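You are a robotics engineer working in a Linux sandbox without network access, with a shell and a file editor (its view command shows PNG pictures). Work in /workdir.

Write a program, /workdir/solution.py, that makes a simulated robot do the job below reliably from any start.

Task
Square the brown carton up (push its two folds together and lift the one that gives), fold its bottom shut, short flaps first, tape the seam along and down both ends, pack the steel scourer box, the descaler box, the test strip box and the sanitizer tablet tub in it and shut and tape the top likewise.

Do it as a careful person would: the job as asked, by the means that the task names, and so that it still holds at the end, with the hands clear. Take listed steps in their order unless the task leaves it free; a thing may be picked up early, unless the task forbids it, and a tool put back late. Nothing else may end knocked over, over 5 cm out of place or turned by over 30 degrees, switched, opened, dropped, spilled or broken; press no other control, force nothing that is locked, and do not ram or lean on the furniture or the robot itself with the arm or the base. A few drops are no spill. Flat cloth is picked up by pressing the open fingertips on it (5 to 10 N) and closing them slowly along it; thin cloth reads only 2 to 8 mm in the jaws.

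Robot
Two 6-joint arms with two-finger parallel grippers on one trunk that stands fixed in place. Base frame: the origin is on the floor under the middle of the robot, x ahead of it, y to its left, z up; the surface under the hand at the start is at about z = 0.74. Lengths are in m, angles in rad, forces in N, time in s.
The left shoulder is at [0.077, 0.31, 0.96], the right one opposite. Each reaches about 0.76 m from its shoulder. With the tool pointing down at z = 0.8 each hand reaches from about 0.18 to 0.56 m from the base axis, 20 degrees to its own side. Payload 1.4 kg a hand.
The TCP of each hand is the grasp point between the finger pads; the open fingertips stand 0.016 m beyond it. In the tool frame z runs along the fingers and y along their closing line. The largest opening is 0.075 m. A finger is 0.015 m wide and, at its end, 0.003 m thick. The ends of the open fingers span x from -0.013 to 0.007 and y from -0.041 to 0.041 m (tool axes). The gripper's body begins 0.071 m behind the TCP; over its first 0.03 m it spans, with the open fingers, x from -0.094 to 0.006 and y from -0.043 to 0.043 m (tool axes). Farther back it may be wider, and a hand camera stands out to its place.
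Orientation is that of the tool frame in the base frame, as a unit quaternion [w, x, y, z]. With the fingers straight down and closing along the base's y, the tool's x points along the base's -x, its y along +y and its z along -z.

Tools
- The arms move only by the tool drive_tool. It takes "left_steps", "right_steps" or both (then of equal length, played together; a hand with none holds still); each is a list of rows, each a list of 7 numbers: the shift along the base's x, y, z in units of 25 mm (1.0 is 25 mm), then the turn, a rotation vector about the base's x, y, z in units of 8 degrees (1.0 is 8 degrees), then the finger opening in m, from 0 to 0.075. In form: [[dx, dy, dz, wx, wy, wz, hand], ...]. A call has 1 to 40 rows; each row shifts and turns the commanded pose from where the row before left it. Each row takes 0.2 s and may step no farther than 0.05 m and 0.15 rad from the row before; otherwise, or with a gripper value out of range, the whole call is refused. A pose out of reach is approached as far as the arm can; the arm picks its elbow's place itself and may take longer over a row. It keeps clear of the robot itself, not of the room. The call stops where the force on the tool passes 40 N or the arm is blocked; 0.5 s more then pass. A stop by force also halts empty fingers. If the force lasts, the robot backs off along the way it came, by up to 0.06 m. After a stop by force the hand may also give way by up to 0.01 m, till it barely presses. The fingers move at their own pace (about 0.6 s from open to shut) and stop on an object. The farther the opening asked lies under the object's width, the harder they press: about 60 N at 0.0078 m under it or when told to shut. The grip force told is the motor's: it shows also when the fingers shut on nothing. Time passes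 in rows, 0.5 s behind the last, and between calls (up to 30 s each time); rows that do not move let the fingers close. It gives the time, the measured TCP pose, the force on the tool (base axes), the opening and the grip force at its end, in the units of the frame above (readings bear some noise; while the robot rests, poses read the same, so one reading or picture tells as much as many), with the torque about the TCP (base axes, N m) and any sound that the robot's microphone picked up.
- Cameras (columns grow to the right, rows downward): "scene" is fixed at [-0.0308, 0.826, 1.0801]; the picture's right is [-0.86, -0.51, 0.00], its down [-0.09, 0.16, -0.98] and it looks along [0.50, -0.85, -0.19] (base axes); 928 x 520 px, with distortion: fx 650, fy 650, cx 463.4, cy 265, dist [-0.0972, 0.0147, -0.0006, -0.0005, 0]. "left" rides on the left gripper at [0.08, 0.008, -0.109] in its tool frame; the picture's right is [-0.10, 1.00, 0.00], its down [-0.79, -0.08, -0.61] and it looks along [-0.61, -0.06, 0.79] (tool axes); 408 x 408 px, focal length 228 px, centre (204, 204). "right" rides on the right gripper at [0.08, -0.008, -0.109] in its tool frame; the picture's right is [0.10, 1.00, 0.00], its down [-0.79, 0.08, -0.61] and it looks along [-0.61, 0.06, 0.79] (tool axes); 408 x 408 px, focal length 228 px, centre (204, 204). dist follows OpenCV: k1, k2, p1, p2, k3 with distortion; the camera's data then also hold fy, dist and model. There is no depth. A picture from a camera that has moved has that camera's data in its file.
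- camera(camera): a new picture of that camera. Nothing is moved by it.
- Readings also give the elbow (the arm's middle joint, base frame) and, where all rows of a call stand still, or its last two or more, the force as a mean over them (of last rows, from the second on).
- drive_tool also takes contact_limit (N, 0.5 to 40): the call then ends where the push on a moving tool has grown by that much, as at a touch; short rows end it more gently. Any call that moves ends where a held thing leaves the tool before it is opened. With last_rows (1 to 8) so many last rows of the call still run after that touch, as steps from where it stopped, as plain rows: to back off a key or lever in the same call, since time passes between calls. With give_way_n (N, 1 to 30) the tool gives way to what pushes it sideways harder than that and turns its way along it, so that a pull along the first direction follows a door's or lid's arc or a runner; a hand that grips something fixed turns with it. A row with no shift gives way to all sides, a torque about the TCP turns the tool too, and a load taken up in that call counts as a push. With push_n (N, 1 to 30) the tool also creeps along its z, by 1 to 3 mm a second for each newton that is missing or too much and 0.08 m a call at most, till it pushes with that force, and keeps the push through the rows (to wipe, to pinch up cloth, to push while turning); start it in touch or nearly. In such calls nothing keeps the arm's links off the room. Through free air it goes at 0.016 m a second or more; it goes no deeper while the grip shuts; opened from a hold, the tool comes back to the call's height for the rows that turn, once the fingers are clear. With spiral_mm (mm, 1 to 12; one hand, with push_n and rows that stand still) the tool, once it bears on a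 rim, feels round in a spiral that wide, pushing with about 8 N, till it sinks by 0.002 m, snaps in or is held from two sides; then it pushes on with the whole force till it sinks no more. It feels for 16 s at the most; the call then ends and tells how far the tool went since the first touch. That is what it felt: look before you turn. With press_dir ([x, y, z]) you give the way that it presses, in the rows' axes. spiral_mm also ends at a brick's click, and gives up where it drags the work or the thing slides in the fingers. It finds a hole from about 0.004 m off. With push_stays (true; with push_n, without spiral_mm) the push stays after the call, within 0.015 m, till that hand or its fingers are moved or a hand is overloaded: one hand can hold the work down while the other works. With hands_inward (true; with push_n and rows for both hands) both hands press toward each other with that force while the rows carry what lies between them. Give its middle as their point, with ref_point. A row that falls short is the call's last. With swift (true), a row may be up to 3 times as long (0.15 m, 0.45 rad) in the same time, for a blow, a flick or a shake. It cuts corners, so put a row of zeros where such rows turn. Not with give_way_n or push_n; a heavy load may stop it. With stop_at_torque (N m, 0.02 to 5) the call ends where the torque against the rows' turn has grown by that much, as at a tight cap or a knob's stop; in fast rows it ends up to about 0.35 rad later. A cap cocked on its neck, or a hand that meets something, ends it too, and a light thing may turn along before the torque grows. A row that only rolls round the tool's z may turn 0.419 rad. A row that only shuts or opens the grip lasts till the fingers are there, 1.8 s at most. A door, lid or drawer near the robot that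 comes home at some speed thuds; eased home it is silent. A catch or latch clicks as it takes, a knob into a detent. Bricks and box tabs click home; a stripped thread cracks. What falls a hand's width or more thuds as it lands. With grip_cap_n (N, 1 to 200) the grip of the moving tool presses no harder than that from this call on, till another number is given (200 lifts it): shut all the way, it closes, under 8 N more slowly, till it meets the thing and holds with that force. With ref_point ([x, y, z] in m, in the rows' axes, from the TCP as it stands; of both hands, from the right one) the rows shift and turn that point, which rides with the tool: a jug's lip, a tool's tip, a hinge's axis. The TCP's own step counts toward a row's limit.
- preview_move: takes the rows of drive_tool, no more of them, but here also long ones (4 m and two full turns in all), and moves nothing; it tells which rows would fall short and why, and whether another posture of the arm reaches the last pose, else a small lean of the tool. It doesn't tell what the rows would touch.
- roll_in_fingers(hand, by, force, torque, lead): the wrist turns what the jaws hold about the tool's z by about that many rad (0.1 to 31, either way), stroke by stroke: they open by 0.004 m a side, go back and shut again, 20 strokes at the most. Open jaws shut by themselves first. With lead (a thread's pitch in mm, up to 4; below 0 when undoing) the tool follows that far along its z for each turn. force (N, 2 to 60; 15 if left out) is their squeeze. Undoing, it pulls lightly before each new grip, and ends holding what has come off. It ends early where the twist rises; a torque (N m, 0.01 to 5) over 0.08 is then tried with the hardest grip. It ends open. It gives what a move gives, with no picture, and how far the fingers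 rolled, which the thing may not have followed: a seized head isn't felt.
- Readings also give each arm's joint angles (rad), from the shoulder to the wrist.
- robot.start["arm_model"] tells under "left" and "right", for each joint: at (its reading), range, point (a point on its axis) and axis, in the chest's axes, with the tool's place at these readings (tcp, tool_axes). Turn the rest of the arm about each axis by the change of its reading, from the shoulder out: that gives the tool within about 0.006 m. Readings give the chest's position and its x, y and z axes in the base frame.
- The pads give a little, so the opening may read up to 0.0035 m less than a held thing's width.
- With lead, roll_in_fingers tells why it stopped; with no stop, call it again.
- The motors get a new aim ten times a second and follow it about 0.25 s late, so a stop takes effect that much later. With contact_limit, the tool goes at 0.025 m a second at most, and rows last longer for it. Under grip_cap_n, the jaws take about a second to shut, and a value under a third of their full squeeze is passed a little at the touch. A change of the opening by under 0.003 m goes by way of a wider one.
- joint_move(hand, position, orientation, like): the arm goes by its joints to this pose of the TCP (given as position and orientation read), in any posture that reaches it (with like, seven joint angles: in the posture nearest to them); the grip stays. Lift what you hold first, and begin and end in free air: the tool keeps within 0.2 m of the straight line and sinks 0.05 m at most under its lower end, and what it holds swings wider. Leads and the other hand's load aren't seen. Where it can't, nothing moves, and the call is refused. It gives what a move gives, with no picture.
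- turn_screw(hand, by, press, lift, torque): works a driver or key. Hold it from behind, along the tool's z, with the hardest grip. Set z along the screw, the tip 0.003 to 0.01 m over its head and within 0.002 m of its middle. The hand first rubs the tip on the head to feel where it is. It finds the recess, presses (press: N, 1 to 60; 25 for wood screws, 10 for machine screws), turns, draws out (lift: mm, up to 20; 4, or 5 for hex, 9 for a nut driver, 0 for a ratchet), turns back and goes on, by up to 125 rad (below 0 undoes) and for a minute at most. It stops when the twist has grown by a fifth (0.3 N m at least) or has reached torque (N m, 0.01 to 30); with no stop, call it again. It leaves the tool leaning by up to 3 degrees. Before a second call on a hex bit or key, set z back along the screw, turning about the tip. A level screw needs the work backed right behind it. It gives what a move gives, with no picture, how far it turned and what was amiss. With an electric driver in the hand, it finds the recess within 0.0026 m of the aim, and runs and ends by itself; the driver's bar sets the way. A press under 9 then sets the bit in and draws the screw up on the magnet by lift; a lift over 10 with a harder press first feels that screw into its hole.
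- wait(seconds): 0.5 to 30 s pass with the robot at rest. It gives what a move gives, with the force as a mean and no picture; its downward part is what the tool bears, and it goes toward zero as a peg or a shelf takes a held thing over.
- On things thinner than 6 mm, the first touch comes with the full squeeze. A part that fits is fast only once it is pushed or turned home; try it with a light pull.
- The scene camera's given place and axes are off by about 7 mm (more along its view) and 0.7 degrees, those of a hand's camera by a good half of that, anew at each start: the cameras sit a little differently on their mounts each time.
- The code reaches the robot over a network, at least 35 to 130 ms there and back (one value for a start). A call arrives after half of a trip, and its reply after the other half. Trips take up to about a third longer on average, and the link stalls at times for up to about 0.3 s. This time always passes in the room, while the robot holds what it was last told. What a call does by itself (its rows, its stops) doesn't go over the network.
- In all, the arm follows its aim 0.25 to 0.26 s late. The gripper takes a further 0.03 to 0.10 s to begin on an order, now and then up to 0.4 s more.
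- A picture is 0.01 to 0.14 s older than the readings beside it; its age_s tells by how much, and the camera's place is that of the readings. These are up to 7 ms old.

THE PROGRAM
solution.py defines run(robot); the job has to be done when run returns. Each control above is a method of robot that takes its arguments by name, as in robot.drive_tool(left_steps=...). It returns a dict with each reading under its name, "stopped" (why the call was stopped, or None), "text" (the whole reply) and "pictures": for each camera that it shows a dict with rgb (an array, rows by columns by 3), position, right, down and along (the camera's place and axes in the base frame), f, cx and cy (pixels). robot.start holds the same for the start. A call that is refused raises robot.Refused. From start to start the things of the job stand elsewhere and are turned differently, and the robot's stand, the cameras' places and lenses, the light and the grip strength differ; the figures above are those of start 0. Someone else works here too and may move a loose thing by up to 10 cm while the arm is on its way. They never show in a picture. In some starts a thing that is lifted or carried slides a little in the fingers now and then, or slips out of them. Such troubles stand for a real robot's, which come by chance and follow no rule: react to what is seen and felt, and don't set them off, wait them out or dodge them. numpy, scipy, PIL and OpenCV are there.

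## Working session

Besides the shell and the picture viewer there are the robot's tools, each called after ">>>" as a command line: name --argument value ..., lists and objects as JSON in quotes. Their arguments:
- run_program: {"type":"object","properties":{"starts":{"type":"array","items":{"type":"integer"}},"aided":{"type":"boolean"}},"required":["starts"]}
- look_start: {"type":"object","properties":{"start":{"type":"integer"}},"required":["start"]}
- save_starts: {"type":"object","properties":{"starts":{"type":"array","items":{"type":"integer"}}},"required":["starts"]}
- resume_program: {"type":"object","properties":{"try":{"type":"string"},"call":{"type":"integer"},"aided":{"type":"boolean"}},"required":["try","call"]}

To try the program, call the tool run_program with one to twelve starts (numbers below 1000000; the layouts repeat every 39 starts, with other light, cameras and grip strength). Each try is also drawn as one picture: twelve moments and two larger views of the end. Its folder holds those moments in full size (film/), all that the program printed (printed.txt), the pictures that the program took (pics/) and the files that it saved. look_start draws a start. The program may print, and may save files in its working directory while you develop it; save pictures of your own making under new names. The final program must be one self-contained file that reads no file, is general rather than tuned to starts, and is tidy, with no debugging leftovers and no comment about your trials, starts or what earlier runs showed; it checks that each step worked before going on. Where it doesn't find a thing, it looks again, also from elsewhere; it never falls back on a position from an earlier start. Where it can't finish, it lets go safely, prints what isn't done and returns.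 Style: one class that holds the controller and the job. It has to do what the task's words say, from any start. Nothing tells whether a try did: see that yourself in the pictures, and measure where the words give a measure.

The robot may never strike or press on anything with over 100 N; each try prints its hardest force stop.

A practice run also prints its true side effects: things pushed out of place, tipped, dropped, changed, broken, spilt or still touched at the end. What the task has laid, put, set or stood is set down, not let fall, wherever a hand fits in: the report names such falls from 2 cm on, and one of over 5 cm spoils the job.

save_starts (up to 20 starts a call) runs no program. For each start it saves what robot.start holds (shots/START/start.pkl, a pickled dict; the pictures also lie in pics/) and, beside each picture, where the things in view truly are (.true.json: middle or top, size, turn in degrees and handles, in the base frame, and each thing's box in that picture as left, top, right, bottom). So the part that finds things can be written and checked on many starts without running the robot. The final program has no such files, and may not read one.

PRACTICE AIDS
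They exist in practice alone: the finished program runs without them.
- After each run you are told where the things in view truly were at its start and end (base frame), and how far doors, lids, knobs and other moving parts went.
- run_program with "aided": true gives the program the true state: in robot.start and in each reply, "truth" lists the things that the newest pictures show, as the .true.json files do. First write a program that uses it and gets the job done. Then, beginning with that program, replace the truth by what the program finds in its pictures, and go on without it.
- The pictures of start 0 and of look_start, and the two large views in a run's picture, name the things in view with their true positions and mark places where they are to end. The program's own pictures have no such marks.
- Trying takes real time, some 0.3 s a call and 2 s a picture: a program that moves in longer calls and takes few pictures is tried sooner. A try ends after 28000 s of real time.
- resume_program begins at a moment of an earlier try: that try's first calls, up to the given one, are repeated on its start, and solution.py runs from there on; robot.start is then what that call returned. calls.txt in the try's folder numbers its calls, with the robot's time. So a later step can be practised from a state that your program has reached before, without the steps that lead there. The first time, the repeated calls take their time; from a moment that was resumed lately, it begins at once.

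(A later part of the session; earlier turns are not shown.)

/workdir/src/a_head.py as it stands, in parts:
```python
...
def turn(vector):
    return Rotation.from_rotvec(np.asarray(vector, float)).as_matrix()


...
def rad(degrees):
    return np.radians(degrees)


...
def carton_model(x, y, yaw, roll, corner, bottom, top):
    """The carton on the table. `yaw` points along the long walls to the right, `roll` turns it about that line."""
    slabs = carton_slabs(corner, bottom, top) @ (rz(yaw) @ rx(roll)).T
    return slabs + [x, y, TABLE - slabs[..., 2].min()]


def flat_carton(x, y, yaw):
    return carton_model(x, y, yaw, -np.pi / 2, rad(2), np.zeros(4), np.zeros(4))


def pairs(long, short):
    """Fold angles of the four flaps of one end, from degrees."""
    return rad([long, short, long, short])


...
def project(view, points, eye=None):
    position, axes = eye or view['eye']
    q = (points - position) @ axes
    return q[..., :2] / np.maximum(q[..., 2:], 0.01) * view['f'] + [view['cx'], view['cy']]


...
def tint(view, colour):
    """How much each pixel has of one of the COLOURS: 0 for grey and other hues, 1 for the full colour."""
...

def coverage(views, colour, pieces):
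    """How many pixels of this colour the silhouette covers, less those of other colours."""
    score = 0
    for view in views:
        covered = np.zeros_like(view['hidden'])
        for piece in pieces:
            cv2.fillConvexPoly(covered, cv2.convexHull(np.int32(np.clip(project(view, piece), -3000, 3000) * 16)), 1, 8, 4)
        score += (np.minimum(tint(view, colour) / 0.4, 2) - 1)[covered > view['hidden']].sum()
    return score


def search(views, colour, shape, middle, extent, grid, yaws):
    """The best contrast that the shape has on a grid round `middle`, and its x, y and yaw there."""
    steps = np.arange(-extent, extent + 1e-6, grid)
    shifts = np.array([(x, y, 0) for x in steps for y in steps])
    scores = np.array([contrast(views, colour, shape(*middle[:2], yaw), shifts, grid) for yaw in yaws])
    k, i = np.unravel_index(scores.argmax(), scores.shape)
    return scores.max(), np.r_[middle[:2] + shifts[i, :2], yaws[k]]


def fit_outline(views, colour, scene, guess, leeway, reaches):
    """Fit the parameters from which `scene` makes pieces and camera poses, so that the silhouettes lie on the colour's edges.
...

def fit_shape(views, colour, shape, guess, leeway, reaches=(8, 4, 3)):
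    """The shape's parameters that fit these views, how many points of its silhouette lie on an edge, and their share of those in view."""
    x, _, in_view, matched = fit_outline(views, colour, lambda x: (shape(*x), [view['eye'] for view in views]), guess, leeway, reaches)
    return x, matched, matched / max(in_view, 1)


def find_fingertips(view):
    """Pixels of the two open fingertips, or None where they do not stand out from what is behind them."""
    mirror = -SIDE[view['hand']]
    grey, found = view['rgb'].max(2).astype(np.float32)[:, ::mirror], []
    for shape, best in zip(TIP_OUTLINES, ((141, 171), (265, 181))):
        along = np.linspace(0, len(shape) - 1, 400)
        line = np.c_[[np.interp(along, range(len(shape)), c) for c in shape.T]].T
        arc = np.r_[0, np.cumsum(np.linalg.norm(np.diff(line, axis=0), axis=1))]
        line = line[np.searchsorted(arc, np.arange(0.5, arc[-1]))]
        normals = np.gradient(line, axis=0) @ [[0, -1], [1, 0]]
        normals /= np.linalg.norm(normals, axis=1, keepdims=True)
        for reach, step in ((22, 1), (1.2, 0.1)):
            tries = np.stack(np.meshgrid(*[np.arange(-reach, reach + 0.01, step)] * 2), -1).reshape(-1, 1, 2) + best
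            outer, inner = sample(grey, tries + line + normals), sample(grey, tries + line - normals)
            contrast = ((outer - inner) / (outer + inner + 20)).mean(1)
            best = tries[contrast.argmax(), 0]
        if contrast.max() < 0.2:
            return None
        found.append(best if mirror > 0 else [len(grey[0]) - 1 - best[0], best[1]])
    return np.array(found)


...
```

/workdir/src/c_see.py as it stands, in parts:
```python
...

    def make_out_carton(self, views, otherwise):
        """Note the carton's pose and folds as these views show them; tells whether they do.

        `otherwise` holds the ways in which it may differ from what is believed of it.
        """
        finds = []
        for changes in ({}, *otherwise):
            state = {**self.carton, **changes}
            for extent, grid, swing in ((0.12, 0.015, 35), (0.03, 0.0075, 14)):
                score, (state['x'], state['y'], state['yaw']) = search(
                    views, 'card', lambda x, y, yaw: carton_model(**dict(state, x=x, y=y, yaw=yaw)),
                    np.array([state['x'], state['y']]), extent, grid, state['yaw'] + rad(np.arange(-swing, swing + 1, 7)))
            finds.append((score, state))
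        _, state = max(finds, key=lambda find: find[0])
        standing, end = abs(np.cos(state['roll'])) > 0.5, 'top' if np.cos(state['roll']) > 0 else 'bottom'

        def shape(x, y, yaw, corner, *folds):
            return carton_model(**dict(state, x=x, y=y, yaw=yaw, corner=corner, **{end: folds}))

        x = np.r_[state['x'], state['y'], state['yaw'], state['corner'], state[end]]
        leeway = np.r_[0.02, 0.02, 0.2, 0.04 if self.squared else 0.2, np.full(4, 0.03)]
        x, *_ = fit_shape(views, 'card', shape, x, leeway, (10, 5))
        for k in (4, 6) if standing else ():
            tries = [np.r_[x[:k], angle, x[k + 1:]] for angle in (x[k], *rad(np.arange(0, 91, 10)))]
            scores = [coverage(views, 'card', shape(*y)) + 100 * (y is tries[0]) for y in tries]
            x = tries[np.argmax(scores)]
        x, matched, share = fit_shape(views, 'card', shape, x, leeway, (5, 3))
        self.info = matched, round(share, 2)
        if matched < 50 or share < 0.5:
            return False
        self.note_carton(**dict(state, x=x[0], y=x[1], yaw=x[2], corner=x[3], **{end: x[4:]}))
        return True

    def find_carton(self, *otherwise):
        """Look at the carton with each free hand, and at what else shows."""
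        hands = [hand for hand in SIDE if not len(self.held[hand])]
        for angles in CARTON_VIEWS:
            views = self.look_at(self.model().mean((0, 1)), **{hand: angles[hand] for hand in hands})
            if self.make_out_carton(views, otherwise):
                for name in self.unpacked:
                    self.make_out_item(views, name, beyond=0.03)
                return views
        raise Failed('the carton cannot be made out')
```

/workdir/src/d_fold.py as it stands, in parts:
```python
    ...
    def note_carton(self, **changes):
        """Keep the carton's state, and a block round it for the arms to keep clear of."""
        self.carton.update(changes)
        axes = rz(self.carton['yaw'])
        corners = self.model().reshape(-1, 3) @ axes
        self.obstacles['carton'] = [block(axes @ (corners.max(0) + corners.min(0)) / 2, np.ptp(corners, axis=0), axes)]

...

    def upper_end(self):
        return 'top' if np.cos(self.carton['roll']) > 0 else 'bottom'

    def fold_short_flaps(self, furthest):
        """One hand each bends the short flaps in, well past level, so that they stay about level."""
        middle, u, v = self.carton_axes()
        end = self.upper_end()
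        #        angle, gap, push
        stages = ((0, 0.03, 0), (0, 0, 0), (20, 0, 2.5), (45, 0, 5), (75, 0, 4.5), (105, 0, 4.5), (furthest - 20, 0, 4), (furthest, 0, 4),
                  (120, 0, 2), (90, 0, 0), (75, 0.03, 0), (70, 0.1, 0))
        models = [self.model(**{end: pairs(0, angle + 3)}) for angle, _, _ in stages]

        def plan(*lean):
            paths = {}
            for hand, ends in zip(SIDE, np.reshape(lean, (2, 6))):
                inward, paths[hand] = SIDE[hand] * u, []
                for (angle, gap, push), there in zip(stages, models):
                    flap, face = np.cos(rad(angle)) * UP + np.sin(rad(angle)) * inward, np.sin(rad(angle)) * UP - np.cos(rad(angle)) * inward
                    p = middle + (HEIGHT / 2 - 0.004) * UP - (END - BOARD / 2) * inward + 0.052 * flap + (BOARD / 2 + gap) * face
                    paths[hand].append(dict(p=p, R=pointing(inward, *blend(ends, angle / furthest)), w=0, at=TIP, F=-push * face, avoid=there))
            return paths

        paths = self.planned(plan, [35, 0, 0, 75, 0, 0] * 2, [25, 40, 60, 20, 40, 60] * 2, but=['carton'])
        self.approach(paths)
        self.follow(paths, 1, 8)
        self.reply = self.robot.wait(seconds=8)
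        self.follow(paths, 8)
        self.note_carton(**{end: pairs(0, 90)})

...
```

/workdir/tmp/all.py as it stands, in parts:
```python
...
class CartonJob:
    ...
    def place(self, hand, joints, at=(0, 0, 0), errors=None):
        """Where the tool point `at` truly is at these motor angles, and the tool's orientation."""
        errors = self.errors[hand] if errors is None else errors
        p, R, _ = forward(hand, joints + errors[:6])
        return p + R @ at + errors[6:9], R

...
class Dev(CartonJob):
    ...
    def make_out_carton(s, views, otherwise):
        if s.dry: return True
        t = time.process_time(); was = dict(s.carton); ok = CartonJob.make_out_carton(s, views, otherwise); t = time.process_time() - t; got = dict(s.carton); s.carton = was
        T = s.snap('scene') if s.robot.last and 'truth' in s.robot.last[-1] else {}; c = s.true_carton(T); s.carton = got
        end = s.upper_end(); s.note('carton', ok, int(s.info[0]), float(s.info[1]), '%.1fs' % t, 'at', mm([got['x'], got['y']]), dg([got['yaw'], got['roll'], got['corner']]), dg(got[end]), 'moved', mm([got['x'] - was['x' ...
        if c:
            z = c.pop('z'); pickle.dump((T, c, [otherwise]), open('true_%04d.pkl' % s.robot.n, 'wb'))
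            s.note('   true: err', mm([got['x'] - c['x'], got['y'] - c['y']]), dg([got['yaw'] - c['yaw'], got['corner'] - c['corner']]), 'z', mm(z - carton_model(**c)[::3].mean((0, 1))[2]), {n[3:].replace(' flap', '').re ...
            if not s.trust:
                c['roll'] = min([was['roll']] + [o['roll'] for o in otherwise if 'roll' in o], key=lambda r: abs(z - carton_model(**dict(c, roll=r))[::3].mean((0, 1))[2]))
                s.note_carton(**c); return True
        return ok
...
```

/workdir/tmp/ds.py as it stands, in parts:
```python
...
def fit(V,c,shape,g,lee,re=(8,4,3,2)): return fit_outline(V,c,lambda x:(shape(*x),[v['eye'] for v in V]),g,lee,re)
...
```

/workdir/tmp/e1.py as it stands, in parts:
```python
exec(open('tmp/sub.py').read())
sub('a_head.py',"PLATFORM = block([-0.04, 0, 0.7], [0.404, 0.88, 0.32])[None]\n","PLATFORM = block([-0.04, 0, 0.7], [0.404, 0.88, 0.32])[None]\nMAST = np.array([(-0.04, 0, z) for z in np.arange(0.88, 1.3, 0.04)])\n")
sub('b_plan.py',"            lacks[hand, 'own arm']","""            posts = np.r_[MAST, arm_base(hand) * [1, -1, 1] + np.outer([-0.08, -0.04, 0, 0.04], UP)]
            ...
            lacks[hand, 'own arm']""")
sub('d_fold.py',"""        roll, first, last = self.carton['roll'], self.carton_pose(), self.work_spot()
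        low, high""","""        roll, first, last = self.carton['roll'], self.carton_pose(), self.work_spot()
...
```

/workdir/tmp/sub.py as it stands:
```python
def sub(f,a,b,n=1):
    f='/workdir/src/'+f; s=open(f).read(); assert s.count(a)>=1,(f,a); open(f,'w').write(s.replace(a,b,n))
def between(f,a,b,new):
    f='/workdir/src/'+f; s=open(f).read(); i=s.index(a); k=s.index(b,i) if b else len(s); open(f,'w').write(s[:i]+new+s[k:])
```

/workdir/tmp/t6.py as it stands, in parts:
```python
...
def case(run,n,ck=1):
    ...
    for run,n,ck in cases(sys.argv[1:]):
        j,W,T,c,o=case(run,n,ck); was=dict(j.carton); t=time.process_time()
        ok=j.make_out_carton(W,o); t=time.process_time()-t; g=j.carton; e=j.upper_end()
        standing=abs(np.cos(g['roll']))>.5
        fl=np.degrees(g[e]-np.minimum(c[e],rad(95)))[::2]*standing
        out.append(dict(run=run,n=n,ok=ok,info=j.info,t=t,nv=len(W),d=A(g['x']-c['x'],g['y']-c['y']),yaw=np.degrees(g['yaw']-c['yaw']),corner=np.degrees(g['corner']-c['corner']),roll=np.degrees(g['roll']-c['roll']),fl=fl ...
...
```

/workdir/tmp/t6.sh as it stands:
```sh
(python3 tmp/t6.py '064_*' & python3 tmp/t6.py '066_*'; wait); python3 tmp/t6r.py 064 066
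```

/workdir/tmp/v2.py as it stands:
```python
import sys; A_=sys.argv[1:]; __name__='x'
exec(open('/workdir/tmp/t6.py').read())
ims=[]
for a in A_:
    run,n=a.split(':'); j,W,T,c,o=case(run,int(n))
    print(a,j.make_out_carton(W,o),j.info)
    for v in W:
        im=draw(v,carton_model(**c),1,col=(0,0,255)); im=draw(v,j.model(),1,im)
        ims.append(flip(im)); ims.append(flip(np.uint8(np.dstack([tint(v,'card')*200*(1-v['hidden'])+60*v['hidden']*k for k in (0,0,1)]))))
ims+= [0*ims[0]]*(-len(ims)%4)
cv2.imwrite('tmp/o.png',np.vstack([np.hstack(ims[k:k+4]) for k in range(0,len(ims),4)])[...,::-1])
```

View /workdir/tmp/o.png

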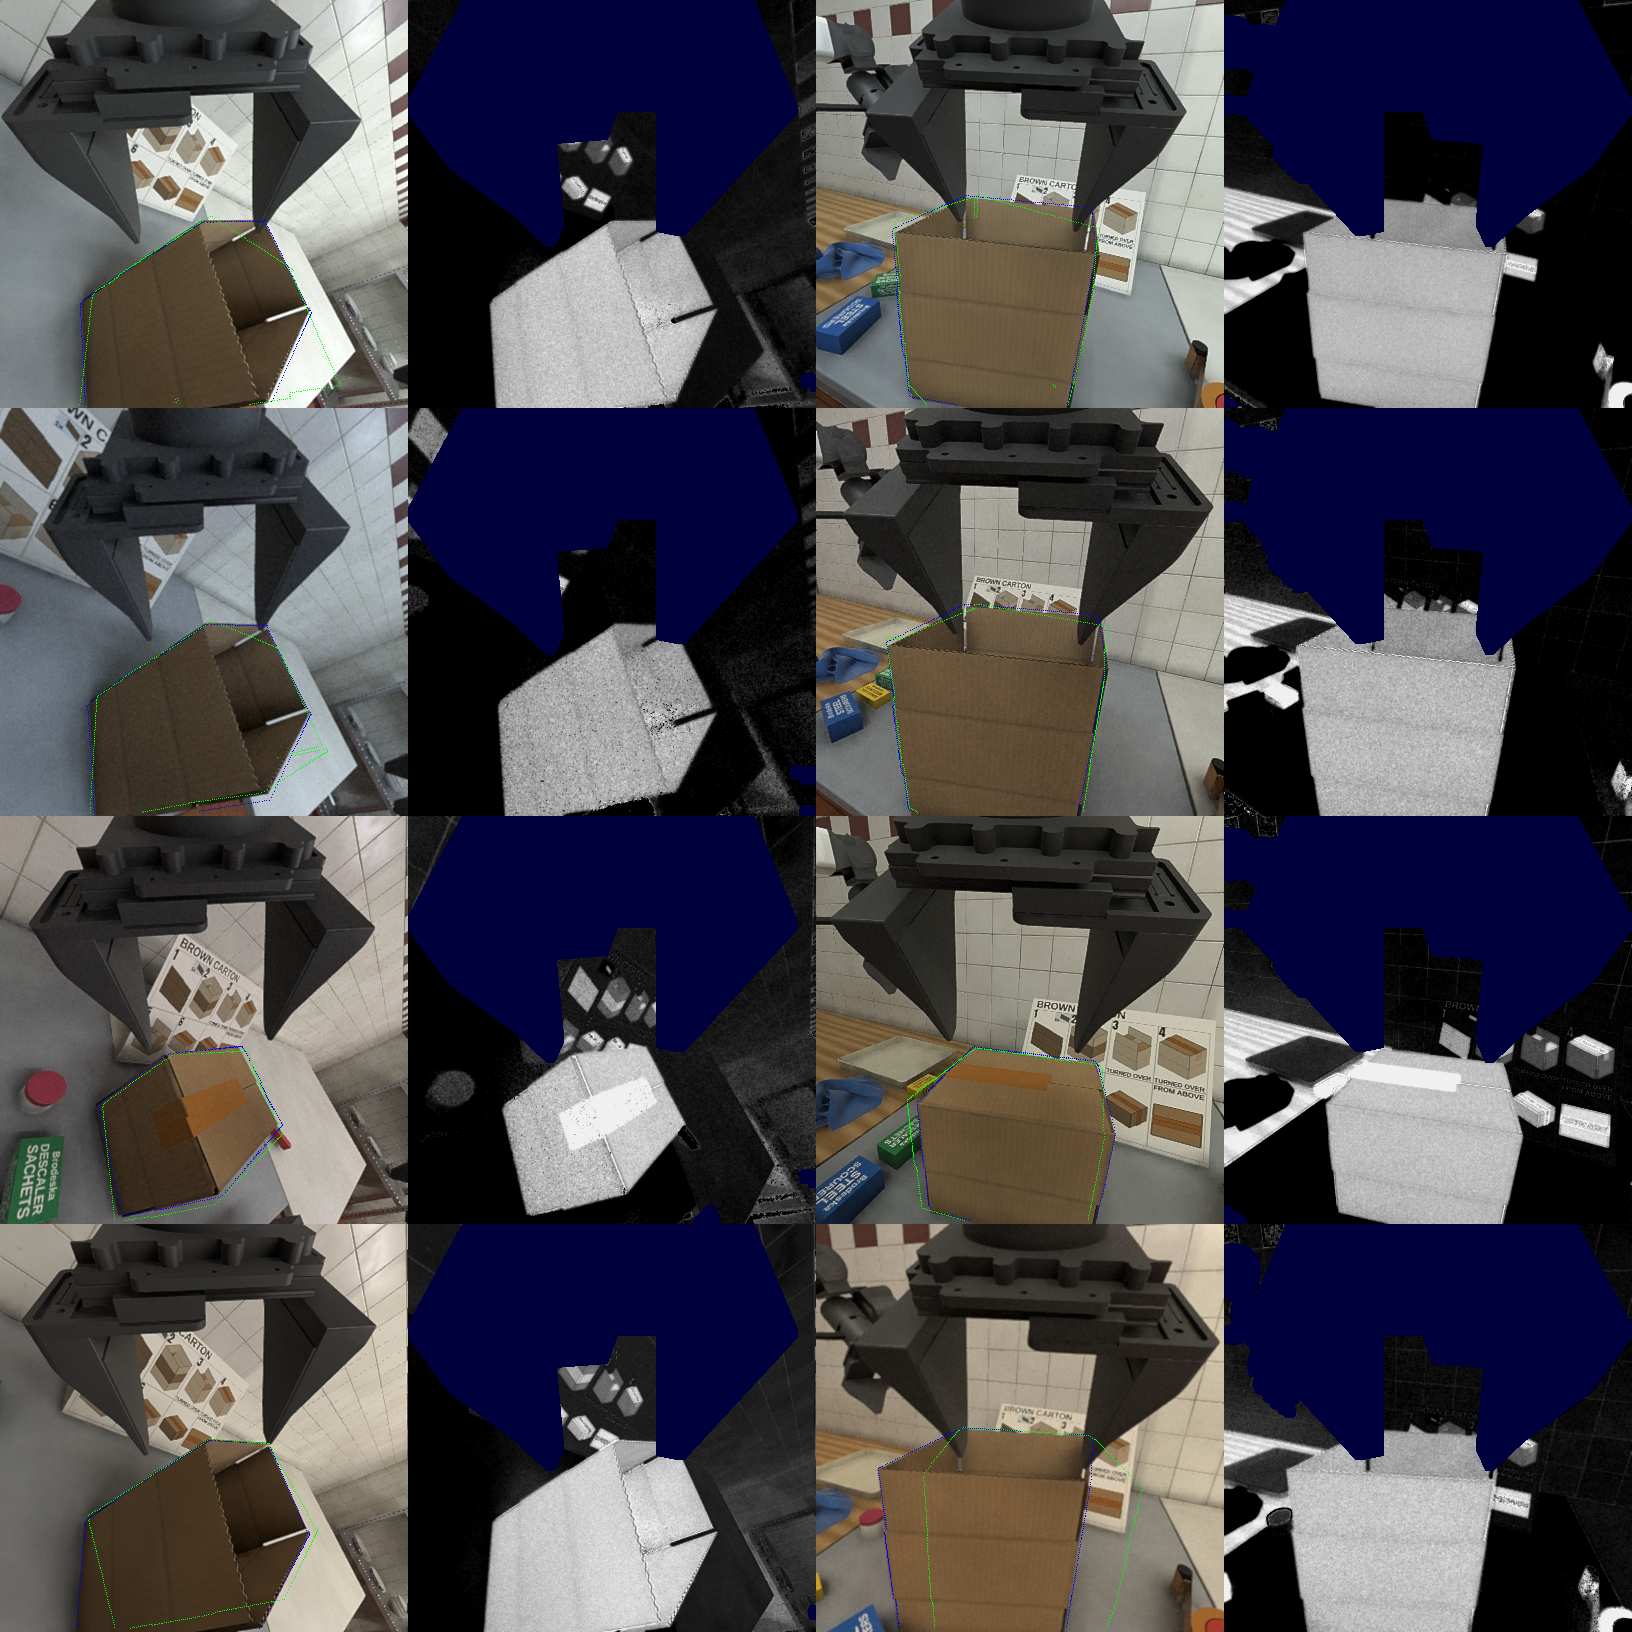

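```bash
cd /workdir; cp -r src src_old_2215; cat tmp/sub.py; python3 - <<'E'
exec(open('tmp/sub.py').read())
between('c_see.py',"    def make_out_carton(self, views, otherwise):","    def find_carton(",'''    def make_out_carton(self, views, otherwise):
        """Note the carton's pose and folds as these views show them; tells whether they do.

        `otherwise` holds the ways in which it may differ from what is believed of it.
        """
        stiff = self.carton['bottom'][1] > rad(45)
        starts, sheared = [], [] if stiff or not self.squared else [dict(corner=rad(angle)) for angle in (65, 78, 102)]
        for changes in ({}, *otherwise, *sheared):
            state = {**self.carton, **changes}
            starts += [state, search_carton(views, state)]
        give = 0.03 if stiff else 0.25
        _, state, _ = max((fit_carton(views, state, give, (16, 8, 4)) for state in starts), key=lambda fit: fit[0])
        end = upper_end(state)
        for k in (0, 2) if abs(np.cos(state['roll'])) > 0.5 else ():
            angles = [angle for angle in rad(np.arange(0, 91, 10)) if angle > self.carton[end][k] - rad(55)]
            tries = [state] + [{**state, end: np.where(np.arange(4) == k, angle, state[end])} for angle in angles]
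            state = max(tries, key=lambda folded: coverage(views, 'card', carton_model(**folded)) + 100 * (folded is tries[0]))
        _, state, share = fit_carton(views, state, give, (8, 5, 3), sway=1)
        self.info = 0, round(share, 2)
        if share < 0.6:
            return False
        self.note_carton(**state)
        return True

''')
between('a_head.py',"def fit_shape(","def find_fingertips(",'''def fit_shape(views, colour, shape, guess, leeway, reaches=(8, 4, 3), sway=0):
    """The shape's parameters that fit these views, how many points of its silhouette lie on an edge, and their share of those in view.

    With `sway`, each camera may be a little off its place.
    """
    n, shape = len(guess), functools.cache(shape)
    slack = np.tile(np.repeat([0.002, 0.005], 3), len(views) * sway)

    def scene(x):
        eyes = [view['eye'] for view in views]
        return shape(*x[:n]), [(p + off[:3], turn(off[3:]) @ R) for (p, R), off in zip(eyes, x[n:].reshape(-1, 6))] or eyes

    x, _, in_view, matched = fit_outline(views, colour, scene, np.r_[guess, 0 * slack], np.r_[leeway, slack], reaches)
    return x[:n], matched, matched / max(in_view, 1)


def search_carton(views, state):
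    """The carton's state with the pose on the table that suits these views best."""
    pose = np.array([state['x'], state['y'], state['yaw']])
    for extent, grid, swing in ((0.12, 0.015, 35), (0.03, 0.0075, 14)):
        _, pose = search(views, 'card', lambda x, y, yaw: carton_model(**dict(state, x=x, y=y, yaw=yaw)),
                         pose, extent, grid, pose[2] + rad(np.arange(-swing, swing + 1, 7)))
    return dict(state, x=pose[0], y=pose[1], yaw=pose[2])


def fit_carton(views, state, give, reaches, sway=0):
    """Fit the carton's pose, its corner, which may `give`, and its upper flaps: a score, the state, and the share of its outline that is seen."""
    end = upper_end(state)

    def changed(x, y, yaw, corner, *folds):
        return {**state, 'x': x, 'y': y, 'yaw': yaw, 'corner': corner, end: np.array(folds)}

    x, matched, share = fit_shape(views, 'card', lambda *x: carton_model(**changed(*x)), [*map(state.get, ('x', 'y', 'yaw', 'corner')), *state[end]],
                                  [0.02, 0.02, 0.2, give, *[0.03] * 4], reaches, sway)
    return coverage(views, 'card', carton_model(**changed(*x))) + 15 * matched, changed(*x), share * (matched > 50)


''')
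sub('a_head.py','''def flat_carton(''','''def upper_end(state):
    return 'top' if np.cos(state['roll']) > 0 else 'bottom'


def flat_carton(''')
between('d_fold.py',"    def upper_end(self):","    def fold_short_flaps(","")
import glob,re
for f in glob.glob('src/*.py')+['tmp/t6.py']:
    s=open(f).read(); t=s.replace('self.upper_end()','upper_end(self.carton)').replace('s.upper_end()','upper_end(s.carton)').replace('j.upper_end()','upper_end(j.carton)')
    if t!=s: open(f,'w').write(t)
E
time bash tmp/t6.sh
```

```text
def sub(f,a,b,n=1):
    f='/workdir/src/'+f; s=open(f).read(); assert s.count(a)>=1,(f,a); open(f,'w').write(s.replace(a,b,n))
def between(f,a,b,new):
    f='/workdir/src/'+f; s=open(f).read(); i=s.index(a); k=s.index(b,i) if b else len(s); open(f,'w').write(s[:i]+new+s[k:])
064_start0 127 True 1 info 0.0 0.9 e [-2. -0.] yaw -0 corner 0 (88) roll 0 (-180) fl [  3. -70.] moved [  1. -13.  -1.]
064_start11 139 True 1 info 0.0 0.91 e [2. 1.] yaw -0 corner -0 (88) roll 0 (-180) fl [-60. -70.] moved [ 2. -2.  0.]
064_start11 162 True 1 info 0.0 0.85 e [-3. -1.] yaw -1 corner -0 (88) roll 0 (-180) fl [  1. -70.] moved [ 2. -1.  0.]
064_start13 167 True 2 info 0.0 0.65 e [-3.  2.] yaw 1 corner -5 (22) roll 0 (-90) fl [-0. -0.] moved [-39. 152.  -0.]
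064_start2 164 True 2 info 0.0 0.71 e [-1.  3.] yaw -0 corner 0 (89) roll 0 (-180) fl [-41.   3.] moved [-3. -3.  7.]
064_start2 187 True 1 info 0.0 0.84 e [2. 2.] yaw -0 corner -0 (89) roll 0 (-180) fl [  7. -80.] moved [-4. -4. -0.]
064_start2 210 True 1 info 0.0 0.85 e [-2. -1.] yaw -0 corner -0 (89) roll 0 (-180) fl [  3. -80.] moved [-2. -4. -1.]
064_start2 233 True 1 info 0.0 0.86 e [-1. -1.] yaw -0 corner -0 (89) roll 0 (-180) fl [  4. -80.] moved [-4. -5. -1.]
064_start25 71 False 2 info 0.0 0.49 e [-107.    4.] yaw 29 corner 35 (59) roll -90 (-90) fl [2. 2.] moved [107.  -4. -29.]
064_start25 75 False 2 info 0.0 0.43 e [-107.    4.] yaw 29 corner 35 (59) roll -90 (-90) fl [2. 2.] moved [107.  -4. -29.]
064_start29 73 True 2 info 0.0 0.78 e [-4. 11.] yaw 0 corner 11 (92) roll 0 (-180) fl [5. 0.] moved [176.  49.  11.]
064_start29 112 True 2 info 0.0 0.82 e [-1.  1.] yaw -1 corner 0 (84) roll 0 (-180) fl [ 23. -13.] moved [ -4. -10.   7.]
064_start29 116 True 2 info 0.0 0.89 e [ 3. -1.] yaw 0 corner -0 (84) roll 0 (-180) fl [ 43. -14.] moved [ -4. -10.   7.]
064_start37 138 False 2 info 0.0 0.41 e [ -3. -75.] yaw -17 corner 7 (48) roll 0 (-180) fl [54. 54.] moved [-0. 77. 17.]
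066_start19 93 False 2 info 0.0 0.35 e [59. 35.] yaw -31 corner 13 (84) roll 0 (-180) fl [28. 28.] moved [-61. -31.  31.]
066_start19 97 False 2 info 0.0 0.5 e [59. 35.] yaw -31 corner 13 (84) roll 0 (-180) fl [28. 28.] moved [-61. -31.  31.]
066_start2 127 True 1 info 0.0 0.82 e [2. 1.] yaw 0 corner 0 (88) roll 0 (-180) fl [  2. -76.] moved [-5. -4. -1.]
228 e [1.39 3.31 5.12] yaw [0.42 0.97 1.39] corner [0.31 0.8  1.89] share [0.71 0.78 0.86] t [0.37 1.3  1.36]
real	1m33.075s
user	2m45.134s
sys	0m0.796s
```

```bash
cd /workdir; sed -i 's/print(a,j.make_out_carton(W,o),j.info)/e=upper_end(j.carton); was=dg(j.carton[e]); print(a,j.make_out_carton(W,o),j.info,was,dg(j.carton[e]),dg(c[e]))/' tmp/v2.py; python3 tmp/v2.py 064_start0:127 064_start11:139 066_start2:127 066_start2:121  064_start2:164  066_start19:93 064_start29:112
```

```text
064_start0:127 True (0, np.float64(0.9)) [93, 90, 20, 90] [93, 90, 20, 90] [90, 102, 90, 102]
064_start11:139 True (0, np.float64(0.91)) [30, 90, 20, 90] [30, 90, 20, 90] [90, 101, 90, 101]
066_start2:127 True (0, np.float64(0.82)) [91, 90, 12, 90] [93, 90, 15, 90] [90, 99, 90, 99]
066_start2:121 True (0, np.float64(0.91)) [90, 90, 90, 90] [90, 90, 92, 90] [90, 99, 90, 99]
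064_start2:164 True (0, np.float64(0.71)) [96, 90, 92, 91] [49, 91, 93, 91] [90, 99, 90, 99]
066_start19:93 False (0, np.float64(0.35)) [50, 90, 50, 90] [50, 90, 50, 90] [22, -1, 22, -1]
064_start29:112 True (0, np.float64(0.82)) [0, 0, -9, 4] [40, -2, 4, -1] [17, -1, 17, -1]
```

View /workdir/tmp/o.png

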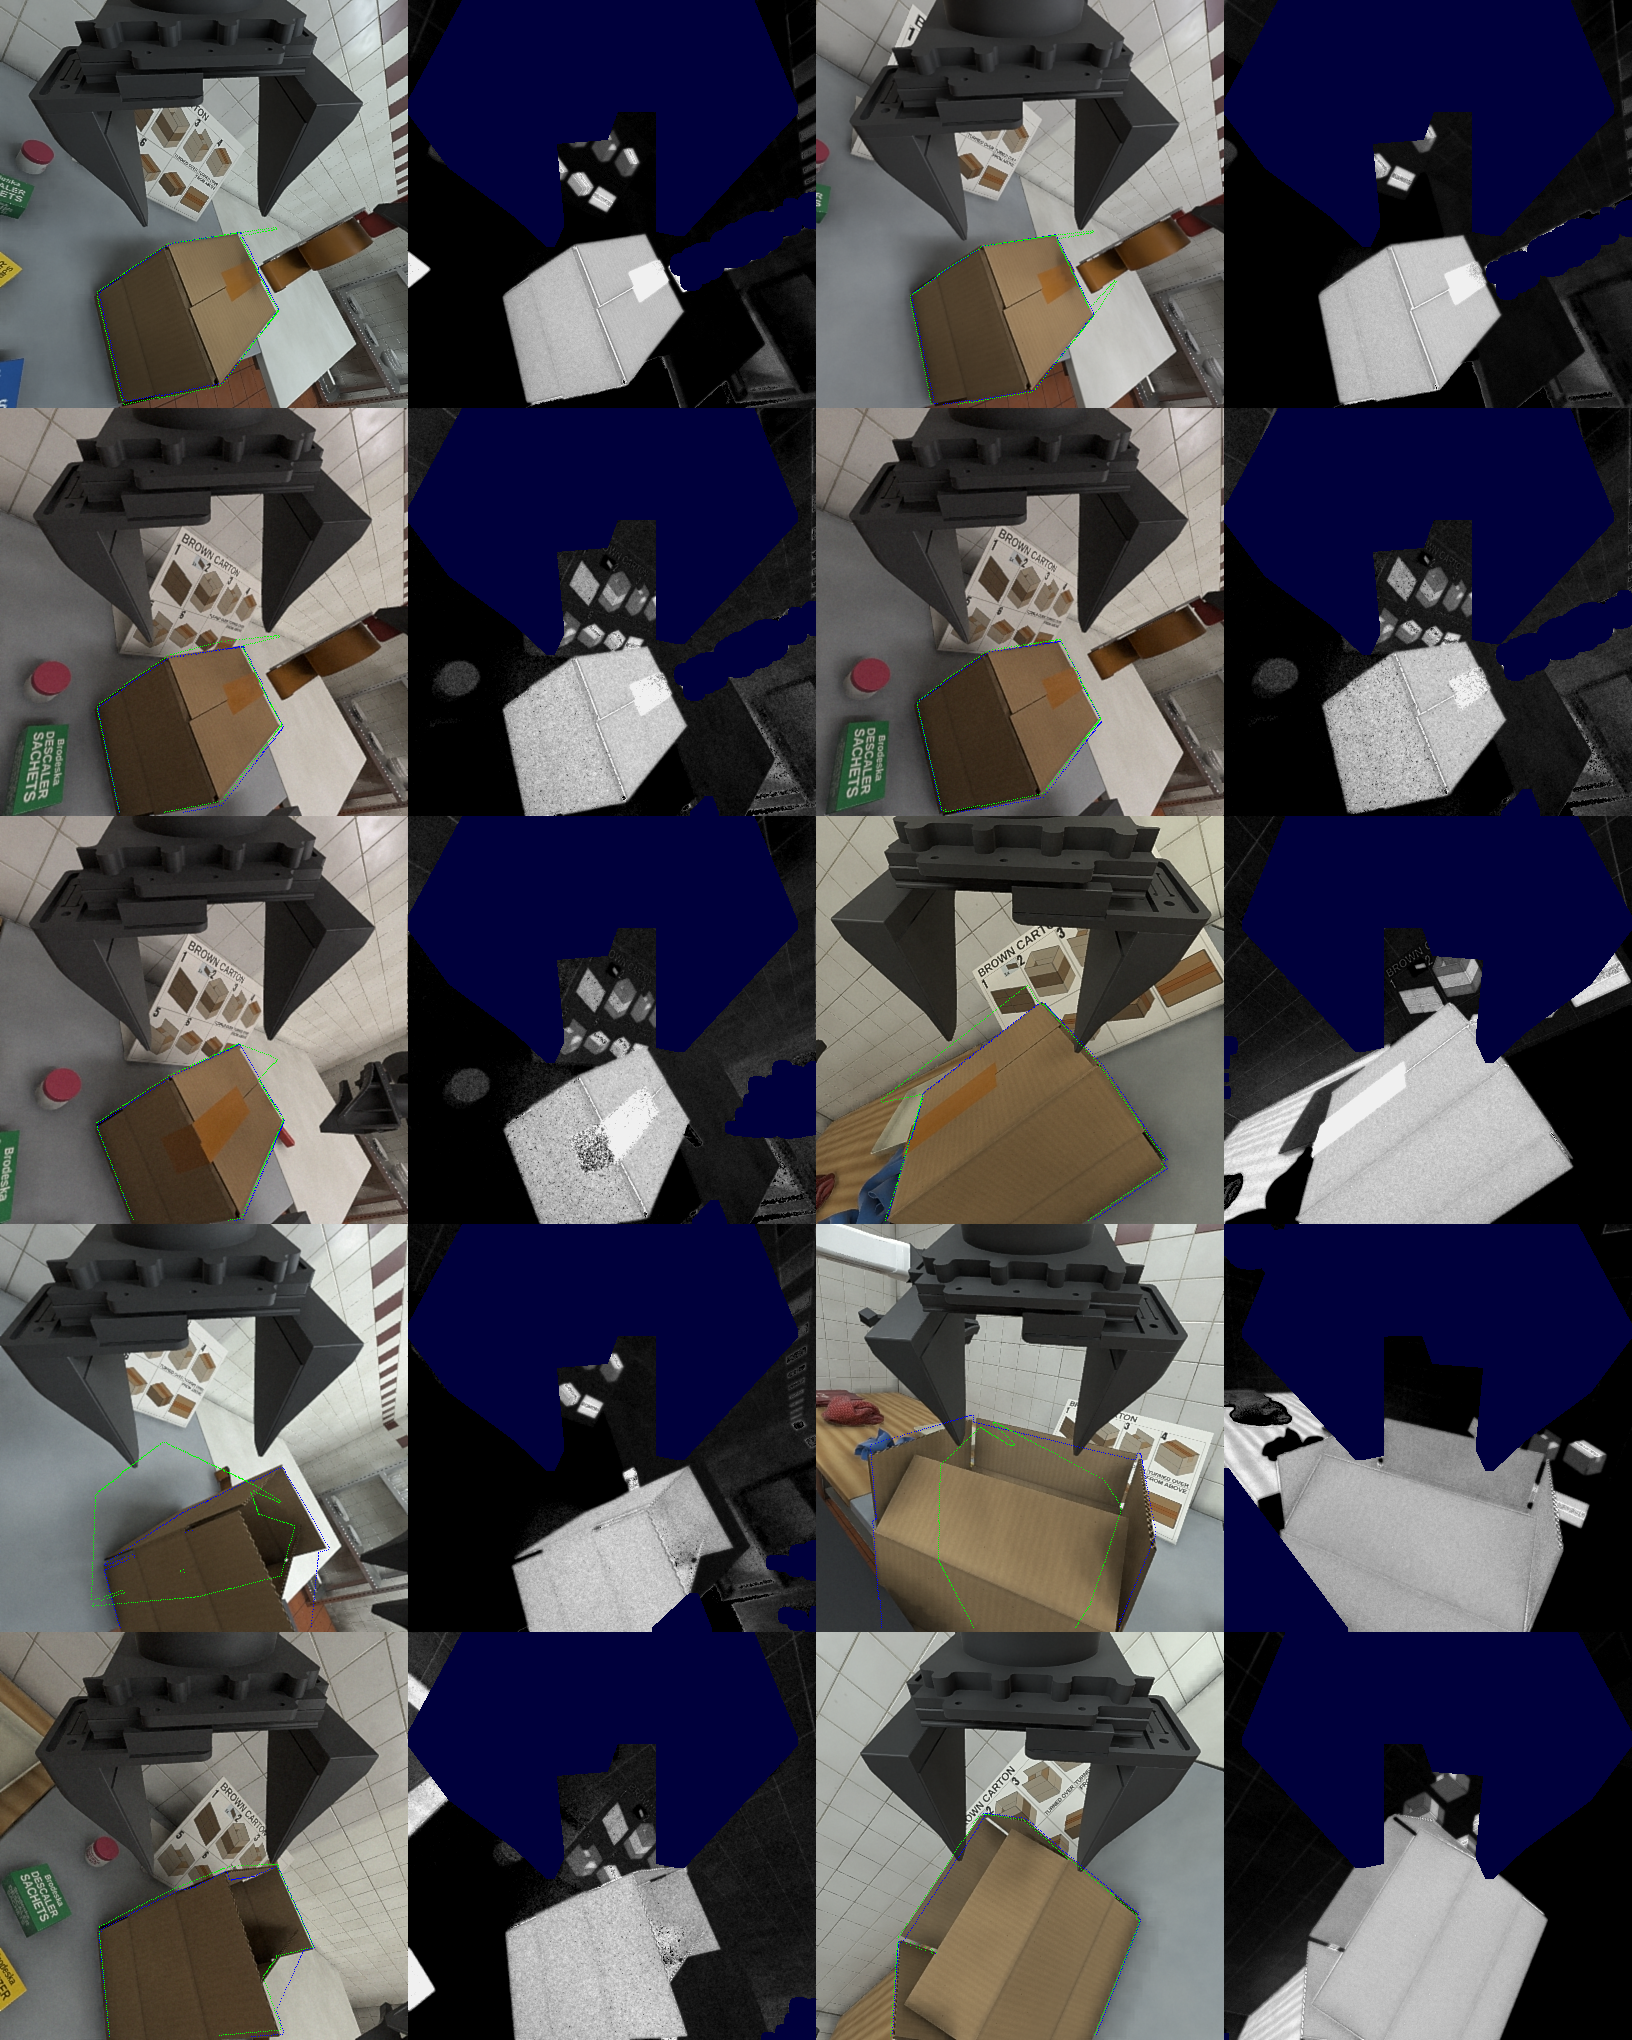

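```bash
cd /workdir; python3 - <<'E'
exec(open('tmp/sub.py').read())
between('c_see.py',"        stiff = self.carton['bottom'][1]","        self.info = 0",'''        fits, limp = [], self.squared and self.carton['bottom'][1] < rad(45)
        for changes in ({}, *otherwise, *[dict(corner=rad(angle)) for angle in (65, 78, 102) if limp]):
            state = {**self.carton, **changes}
            for start in (state, search_carton(views, state)):
                fitted, score, _ = fit_carton(views, start, (16, 8, 4))
                fits.append((score - 200 * bool(changes), fitted))
        state, _, share = fit_carton(views, max(fits, key=lambda fit: fit[0])[1], (8, 5, 3), sway=1)
''')
between('a_head.py',"def fit_carton(","def find_fingertips(",'''def fit_carton(views, state, reaches, sway=0):
    """The carton's state fitted to these views, how well it suits them, and the share of its outline that they show.

    Until its bottom's short flaps are folded in, its corners give.
    """
    end, give = upper_end(state), 0.03 if state['bottom'][1::2].min() > rad(45) else 0.25

    def changed(x, y, yaw, corner, *folds):
        return {**state, 'x': x, 'y': y, 'yaw': yaw, 'corner': corner, end: np.array(folds)}

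    x, matched, share = fit_shape(views, 'card', lambda *x: carton_model(**changed(*x)), [*map(state.get, ('x', 'y', 'yaw', 'corner')), *state[end]],
                                  [0.02, 0.02, 0.2, give, *[0.03] * 4], reaches, sway)
    return changed(*x), 15 * matched * share - overreach(views, 'card', carton_model(**changed(*x))), share * (matched > 50)


''')
between('a_head.py',"def coverage(","def search(",'''def overreach(views, colour, pieces):
    """How many pixels of other colours the silhouette covers."""
    count = 0
    for view in views:
        covered = np.zeros_like(view['hidden'])
        for piece in pieces:
            cv2.fillConvexPoly(covered, cv2.convexHull(np.int32(np.clip(project(view, piece), -3000, 3000) * 16)), 1, 8, 4)
        count += np.maximum(1 - tint(view, colour) / 0.4, 0)[covered > view['hidden']].sum()
    return count


''')
sub('c_see.py','''    def find_carton(self, *otherwise):
''','''    def flaps_up(self, first, angle):
        """The ways in which the carton differs if one or both of its upper long (0) or short (1) flaps stand at this angle."""
        end = upper_end(self.carton)
        return [{end: np.where(np.isin(range(4), which), rad(angle), self.carton[end])} for which in ([first], [first + 2], [first, first + 2])]

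    def find_carton(self, *otherwise):
''')
s=open('tmp/t6.py').read()
s=s.replace("j,W,T,c,o=case(run,n,ck); was","""j,W,T,c,o=case(run,n,ck); e=upper_end(j.carton); SW=os.environ.get('SW')
        if abs(np.cos(j.carton['roll']))>.5 and abs(c['roll']-j.carton['roll'])<.1 and j.squared:
            lo,sh=np.degrees(c[e][:2]); o=[x for x in o if e not in x]
            if lo>75: j.carton[e]=pairs(90,90); o+=j.flaps_up(0,50)*(len(W)==1)
            elif lo>35: j.carton[e]=pairs(90 if SW else 50,90); o+=j.flaps_up(0,50 if SW else 5)
            elif sh>60: j.carton[e]=pairs(50 if SW else 0,90); o+=j.flaps_up(0,5) if SW else j.flaps_up(1,0)
            elif SW: j.carton[e]=pairs(0,90); o+=j.flaps_up(1,0)
            if SW and lo>75: continue
            if SW and lo>35 and n%2: W=W[:1]
        elif SW: continue
        was""").replace("[::2]*standing","*standing*[1,.5,1,.5]")
open('tmp/t6.py','w').write(s)
E
time bash tmp/t6.sh; SW=1 bash tmp/t6.sh
```

```text
064_start0 79 True 2 info 0.0 0.78 e [ 2. -1.] yaw 0 corner -0 (89) roll 0 (-180) fl [  0.  -2.   0. -48.] moved [-1. -5. -1.]
064_start13 167 True 2 info 0.0 0.65 e [-3.  2.] yaw 1 corner -5 (22) roll 0 (-90) fl [-0.  0. -0. -0.] moved [-39. 152.  -0.]
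064_start25 71 False 2 info 0.0 0.49 e [-107.    4.] yaw 29 corner 35 (59) roll -90 (-90) fl [2. 0. 2. 0.] moved [107.  -4. -29.]
064_start25 75 False 2 info 0.0 0.43 e [-107.    4.] yaw 29 corner 35 (59) roll -90 (-90) fl [2. 0. 2. 0.] moved [107.  -4. -29.]
064_start29 73 True 2 info 0.0 0.78 e [-4. 11.] yaw 0 corner 11 (92) roll 0 (-180) fl [5. 0. 0. 1.] moved [176.  49.  11.]
064_start29 112 True 2 info 0.0 0.69 e [-1.  1.] yaw -0 corner 0 (84) roll 0 (-180) fl [-14.   1. -13.   1.] moved [ -4. -10.   7.]
064_start29 116 True 2 info 0.0 0.83 e [ 3. -1.] yaw 0 corner -1 (84) roll 0 (-180) fl [-10.   1. -14.  -1.] moved [ -4. -10.   7.]
064_start37 134 False 2 info 0.0 0.41 e [ -3. -75.] yaw -17 corner 7 (48) roll 0 (-180) fl [54. 46. 54. 46.] moved [-0. 77. 17.]
064_start37 138 False 2 info 0.0 0.31 e [ -3. -75.] yaw -17 corner 7 (48) roll 0 (-180) fl [54. 46. 54. 46.] moved [-0. 77. 17.]
066_start19 93 False 2 info 0.0 0.24 e [59. 35.] yaw -31 corner 13 (84) roll 0 (-180) fl [28. 46. 28. 46.] moved [-61. -31.  31.]
066_start19 97 False 2 info 0.0 0.32 e [59. 35.] yaw -31 corner 13 (84) roll 0 (-180) fl [28. 46. 28. 46.] moved [-61. -31.  31.]
066_start37 83 True 2 info 0.0 0.77 e [-2. -1.] yaw -1 corner 0 (83) roll 0 (-180) fl [ 4. 25. -4. 25.] moved [ 19. -11.  12.]
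066_start37 102 True 2 info 0.0 0.76 e [-1. -0.] yaw -1 corner 0 (88) roll 0 (-180) fl [ 1. 25. -1. 25.] moved [ 2. -1. -2.]
066_start37 137 True 2 info 0.0 0.62 e [2. 1.] yaw -1 corner 1 (88) roll 0 (-180) fl [-16.  -2. -33.  -3.] moved [31. -3.  7.]
066_start8 98 False 2 info 0.0 0.54 e [-55. -12.] yaw 1 corner 2 (88) roll 0 (-180) fl [-25.  -3. -25.  -3.] moved [51. 10. -1.]
228 e [1.35 3.27 4.91] yaw [0.42 0.95 1.35] corner [0.31 0.8  1.78] share [0.71 0.78 0.86] t [0.71 1.21 1.28]
064_start0 71 True 2 info 0.0 0.69 e [3. 6.] yaw 1 corner -0 (90) roll 0 (-180) fl [-1. 45.  0. 45.] moved [ 3. -3.  0.]
064_start0 99 True 1 info 0.0 0.95 e [1. 7.] yaw 0 corner 0 (88) roll 0 (-180) fl [-1. -2. 39. -3.] moved [ 5. -8.  0.]
064_start11 81 True 2 info 0.0 0.8 e [0. 2.] yaw 0 corner 1 (83) roll 0 (-180) fl [ 0.  0. -0. 45.] moved [-9. 14.  0.]
064_start29 73 True 2 info 0.0 0.71 e [-4.  8.] yaw 0 corner 10 (92) roll 0 (-180) fl [ 2. 46.  2. 46.] moved [176.  49.  11.]
064_start29 80 True 2 info 0.0 0.73 e [ 0. -3.] yaw -0 corner -0 (92) roll 0 (-180) fl [ 5. 46. -5. -0.] moved [  2. -16.   0.]
064_start29 112 True 2 info 0.0 0.74 e [-2.  0.] yaw -0 corner 0 (84) roll 0 (-180) fl [-12.  -0. -13.  -0.] moved [ -4. -10.   7.]
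064_start29 116 True 2 info 0.0 0.83 e [ 2. -2.] yaw 0 corner -1 (84) roll 0 (-180) fl [-10.   1. -14.  -1.] moved [ -4. -10.   7.]
064_start37 134 True 2 info 0.0 0.7 e [-2.  0.] yaw -0 corner -0 (48) roll 0 (-180) fl [ 6. 45. -5. -1.] moved [-0. 77. 17.]
066_start13 77 True 2 info 0.0 0.68 e [ 0. -0.] yaw 0 corner 1 (87) roll 0 (-180) fl [ 1. 45. -1. 45.] moved [-2.  5.  0.]
066_start13 105 True 1 info 0.0 0.84 e [2. 1.] yaw 0 corner 1 (88) roll 0 (-180) fl [41. -2. 40. -3.] moved [ 5. -0. -0.]
066_start16 75 True 2 info 0.0 0.82 e [0. 4.] yaw 1 corner -1 (73) roll 0 (-180) fl [-0.  0. -0. 45.] moved [-4. 29.  0.]
066_start16 136 True 1 info 0.0 0.77 e [-2. -2.] yaw -0 corner 0 (88) roll 0 (-180) fl [37. -2. 37. -2.] moved [-1. -5. -0.]
066_start16 176 True 1 info 0.0 0.9 e [ 0. -0.] yaw 0 corner 0 (88) roll 0 (-180) fl [-0. -2. 39. -2.] moved [ 3. -8. -0.]
066_start16 182 True 1 info 0.0 0.9 e [-2. -1.] yaw -0 corner 0 (88) roll 0 (-180) fl [-1. -2. 38. -2.] moved [-1. -6. -0.]
066_start19 93 False 2 info 0.0 0.15 e [61. 31.] yaw -31 corner 13 (84) roll 0 (-180) fl [-22.  46. -22.  46.] moved [-61. -31.  31.]
066_start19 97 False 2 info 0.0 0.53 e [61. 31.] yaw -31 corner 13 (84) roll 0 (-180) fl [-22.  46. -22.  46.] moved [-61. -31.  31.]
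066_start29 109 True 1 info 0.0 0.72 e [-3.  2.] yaw -0 corner 1 (88) roll 0 (-180) fl [38. -2. 39. -3.] moved [ 7. -7. -0.]
066_start37 83 True 2 info 0.0 0.77 e [-1. -1.] yaw -1 corner 0 (83) roll 0 (-180) fl [ 4. 25. -4. 25.] moved [ 19. -11.  12.]
066_start37 102 True 2 info 0.0 0.75 e [-0. -0.] yaw -1 corner 0 (88) roll 0 (-180) fl [ 1. 25. -1. 25.] moved [ 2. -1. -2.]
066_start8 98 True 2 info 0.0 0.68 e [1. 2.] yaw 1 corner 1 (88) roll 0 (-180) fl [24. -3. 10. -3.] moved [51. 10. -1.]
71 e [2.14 5.33 7.55] yaw [0.37 0.84 0.97] corner [0.41 0.93 2.24] share [0.68 0.74 0.84] t [0.88 1.28 1.36]
real	1m42.333s
user	3m6.346s
sys	0m0.768s
```

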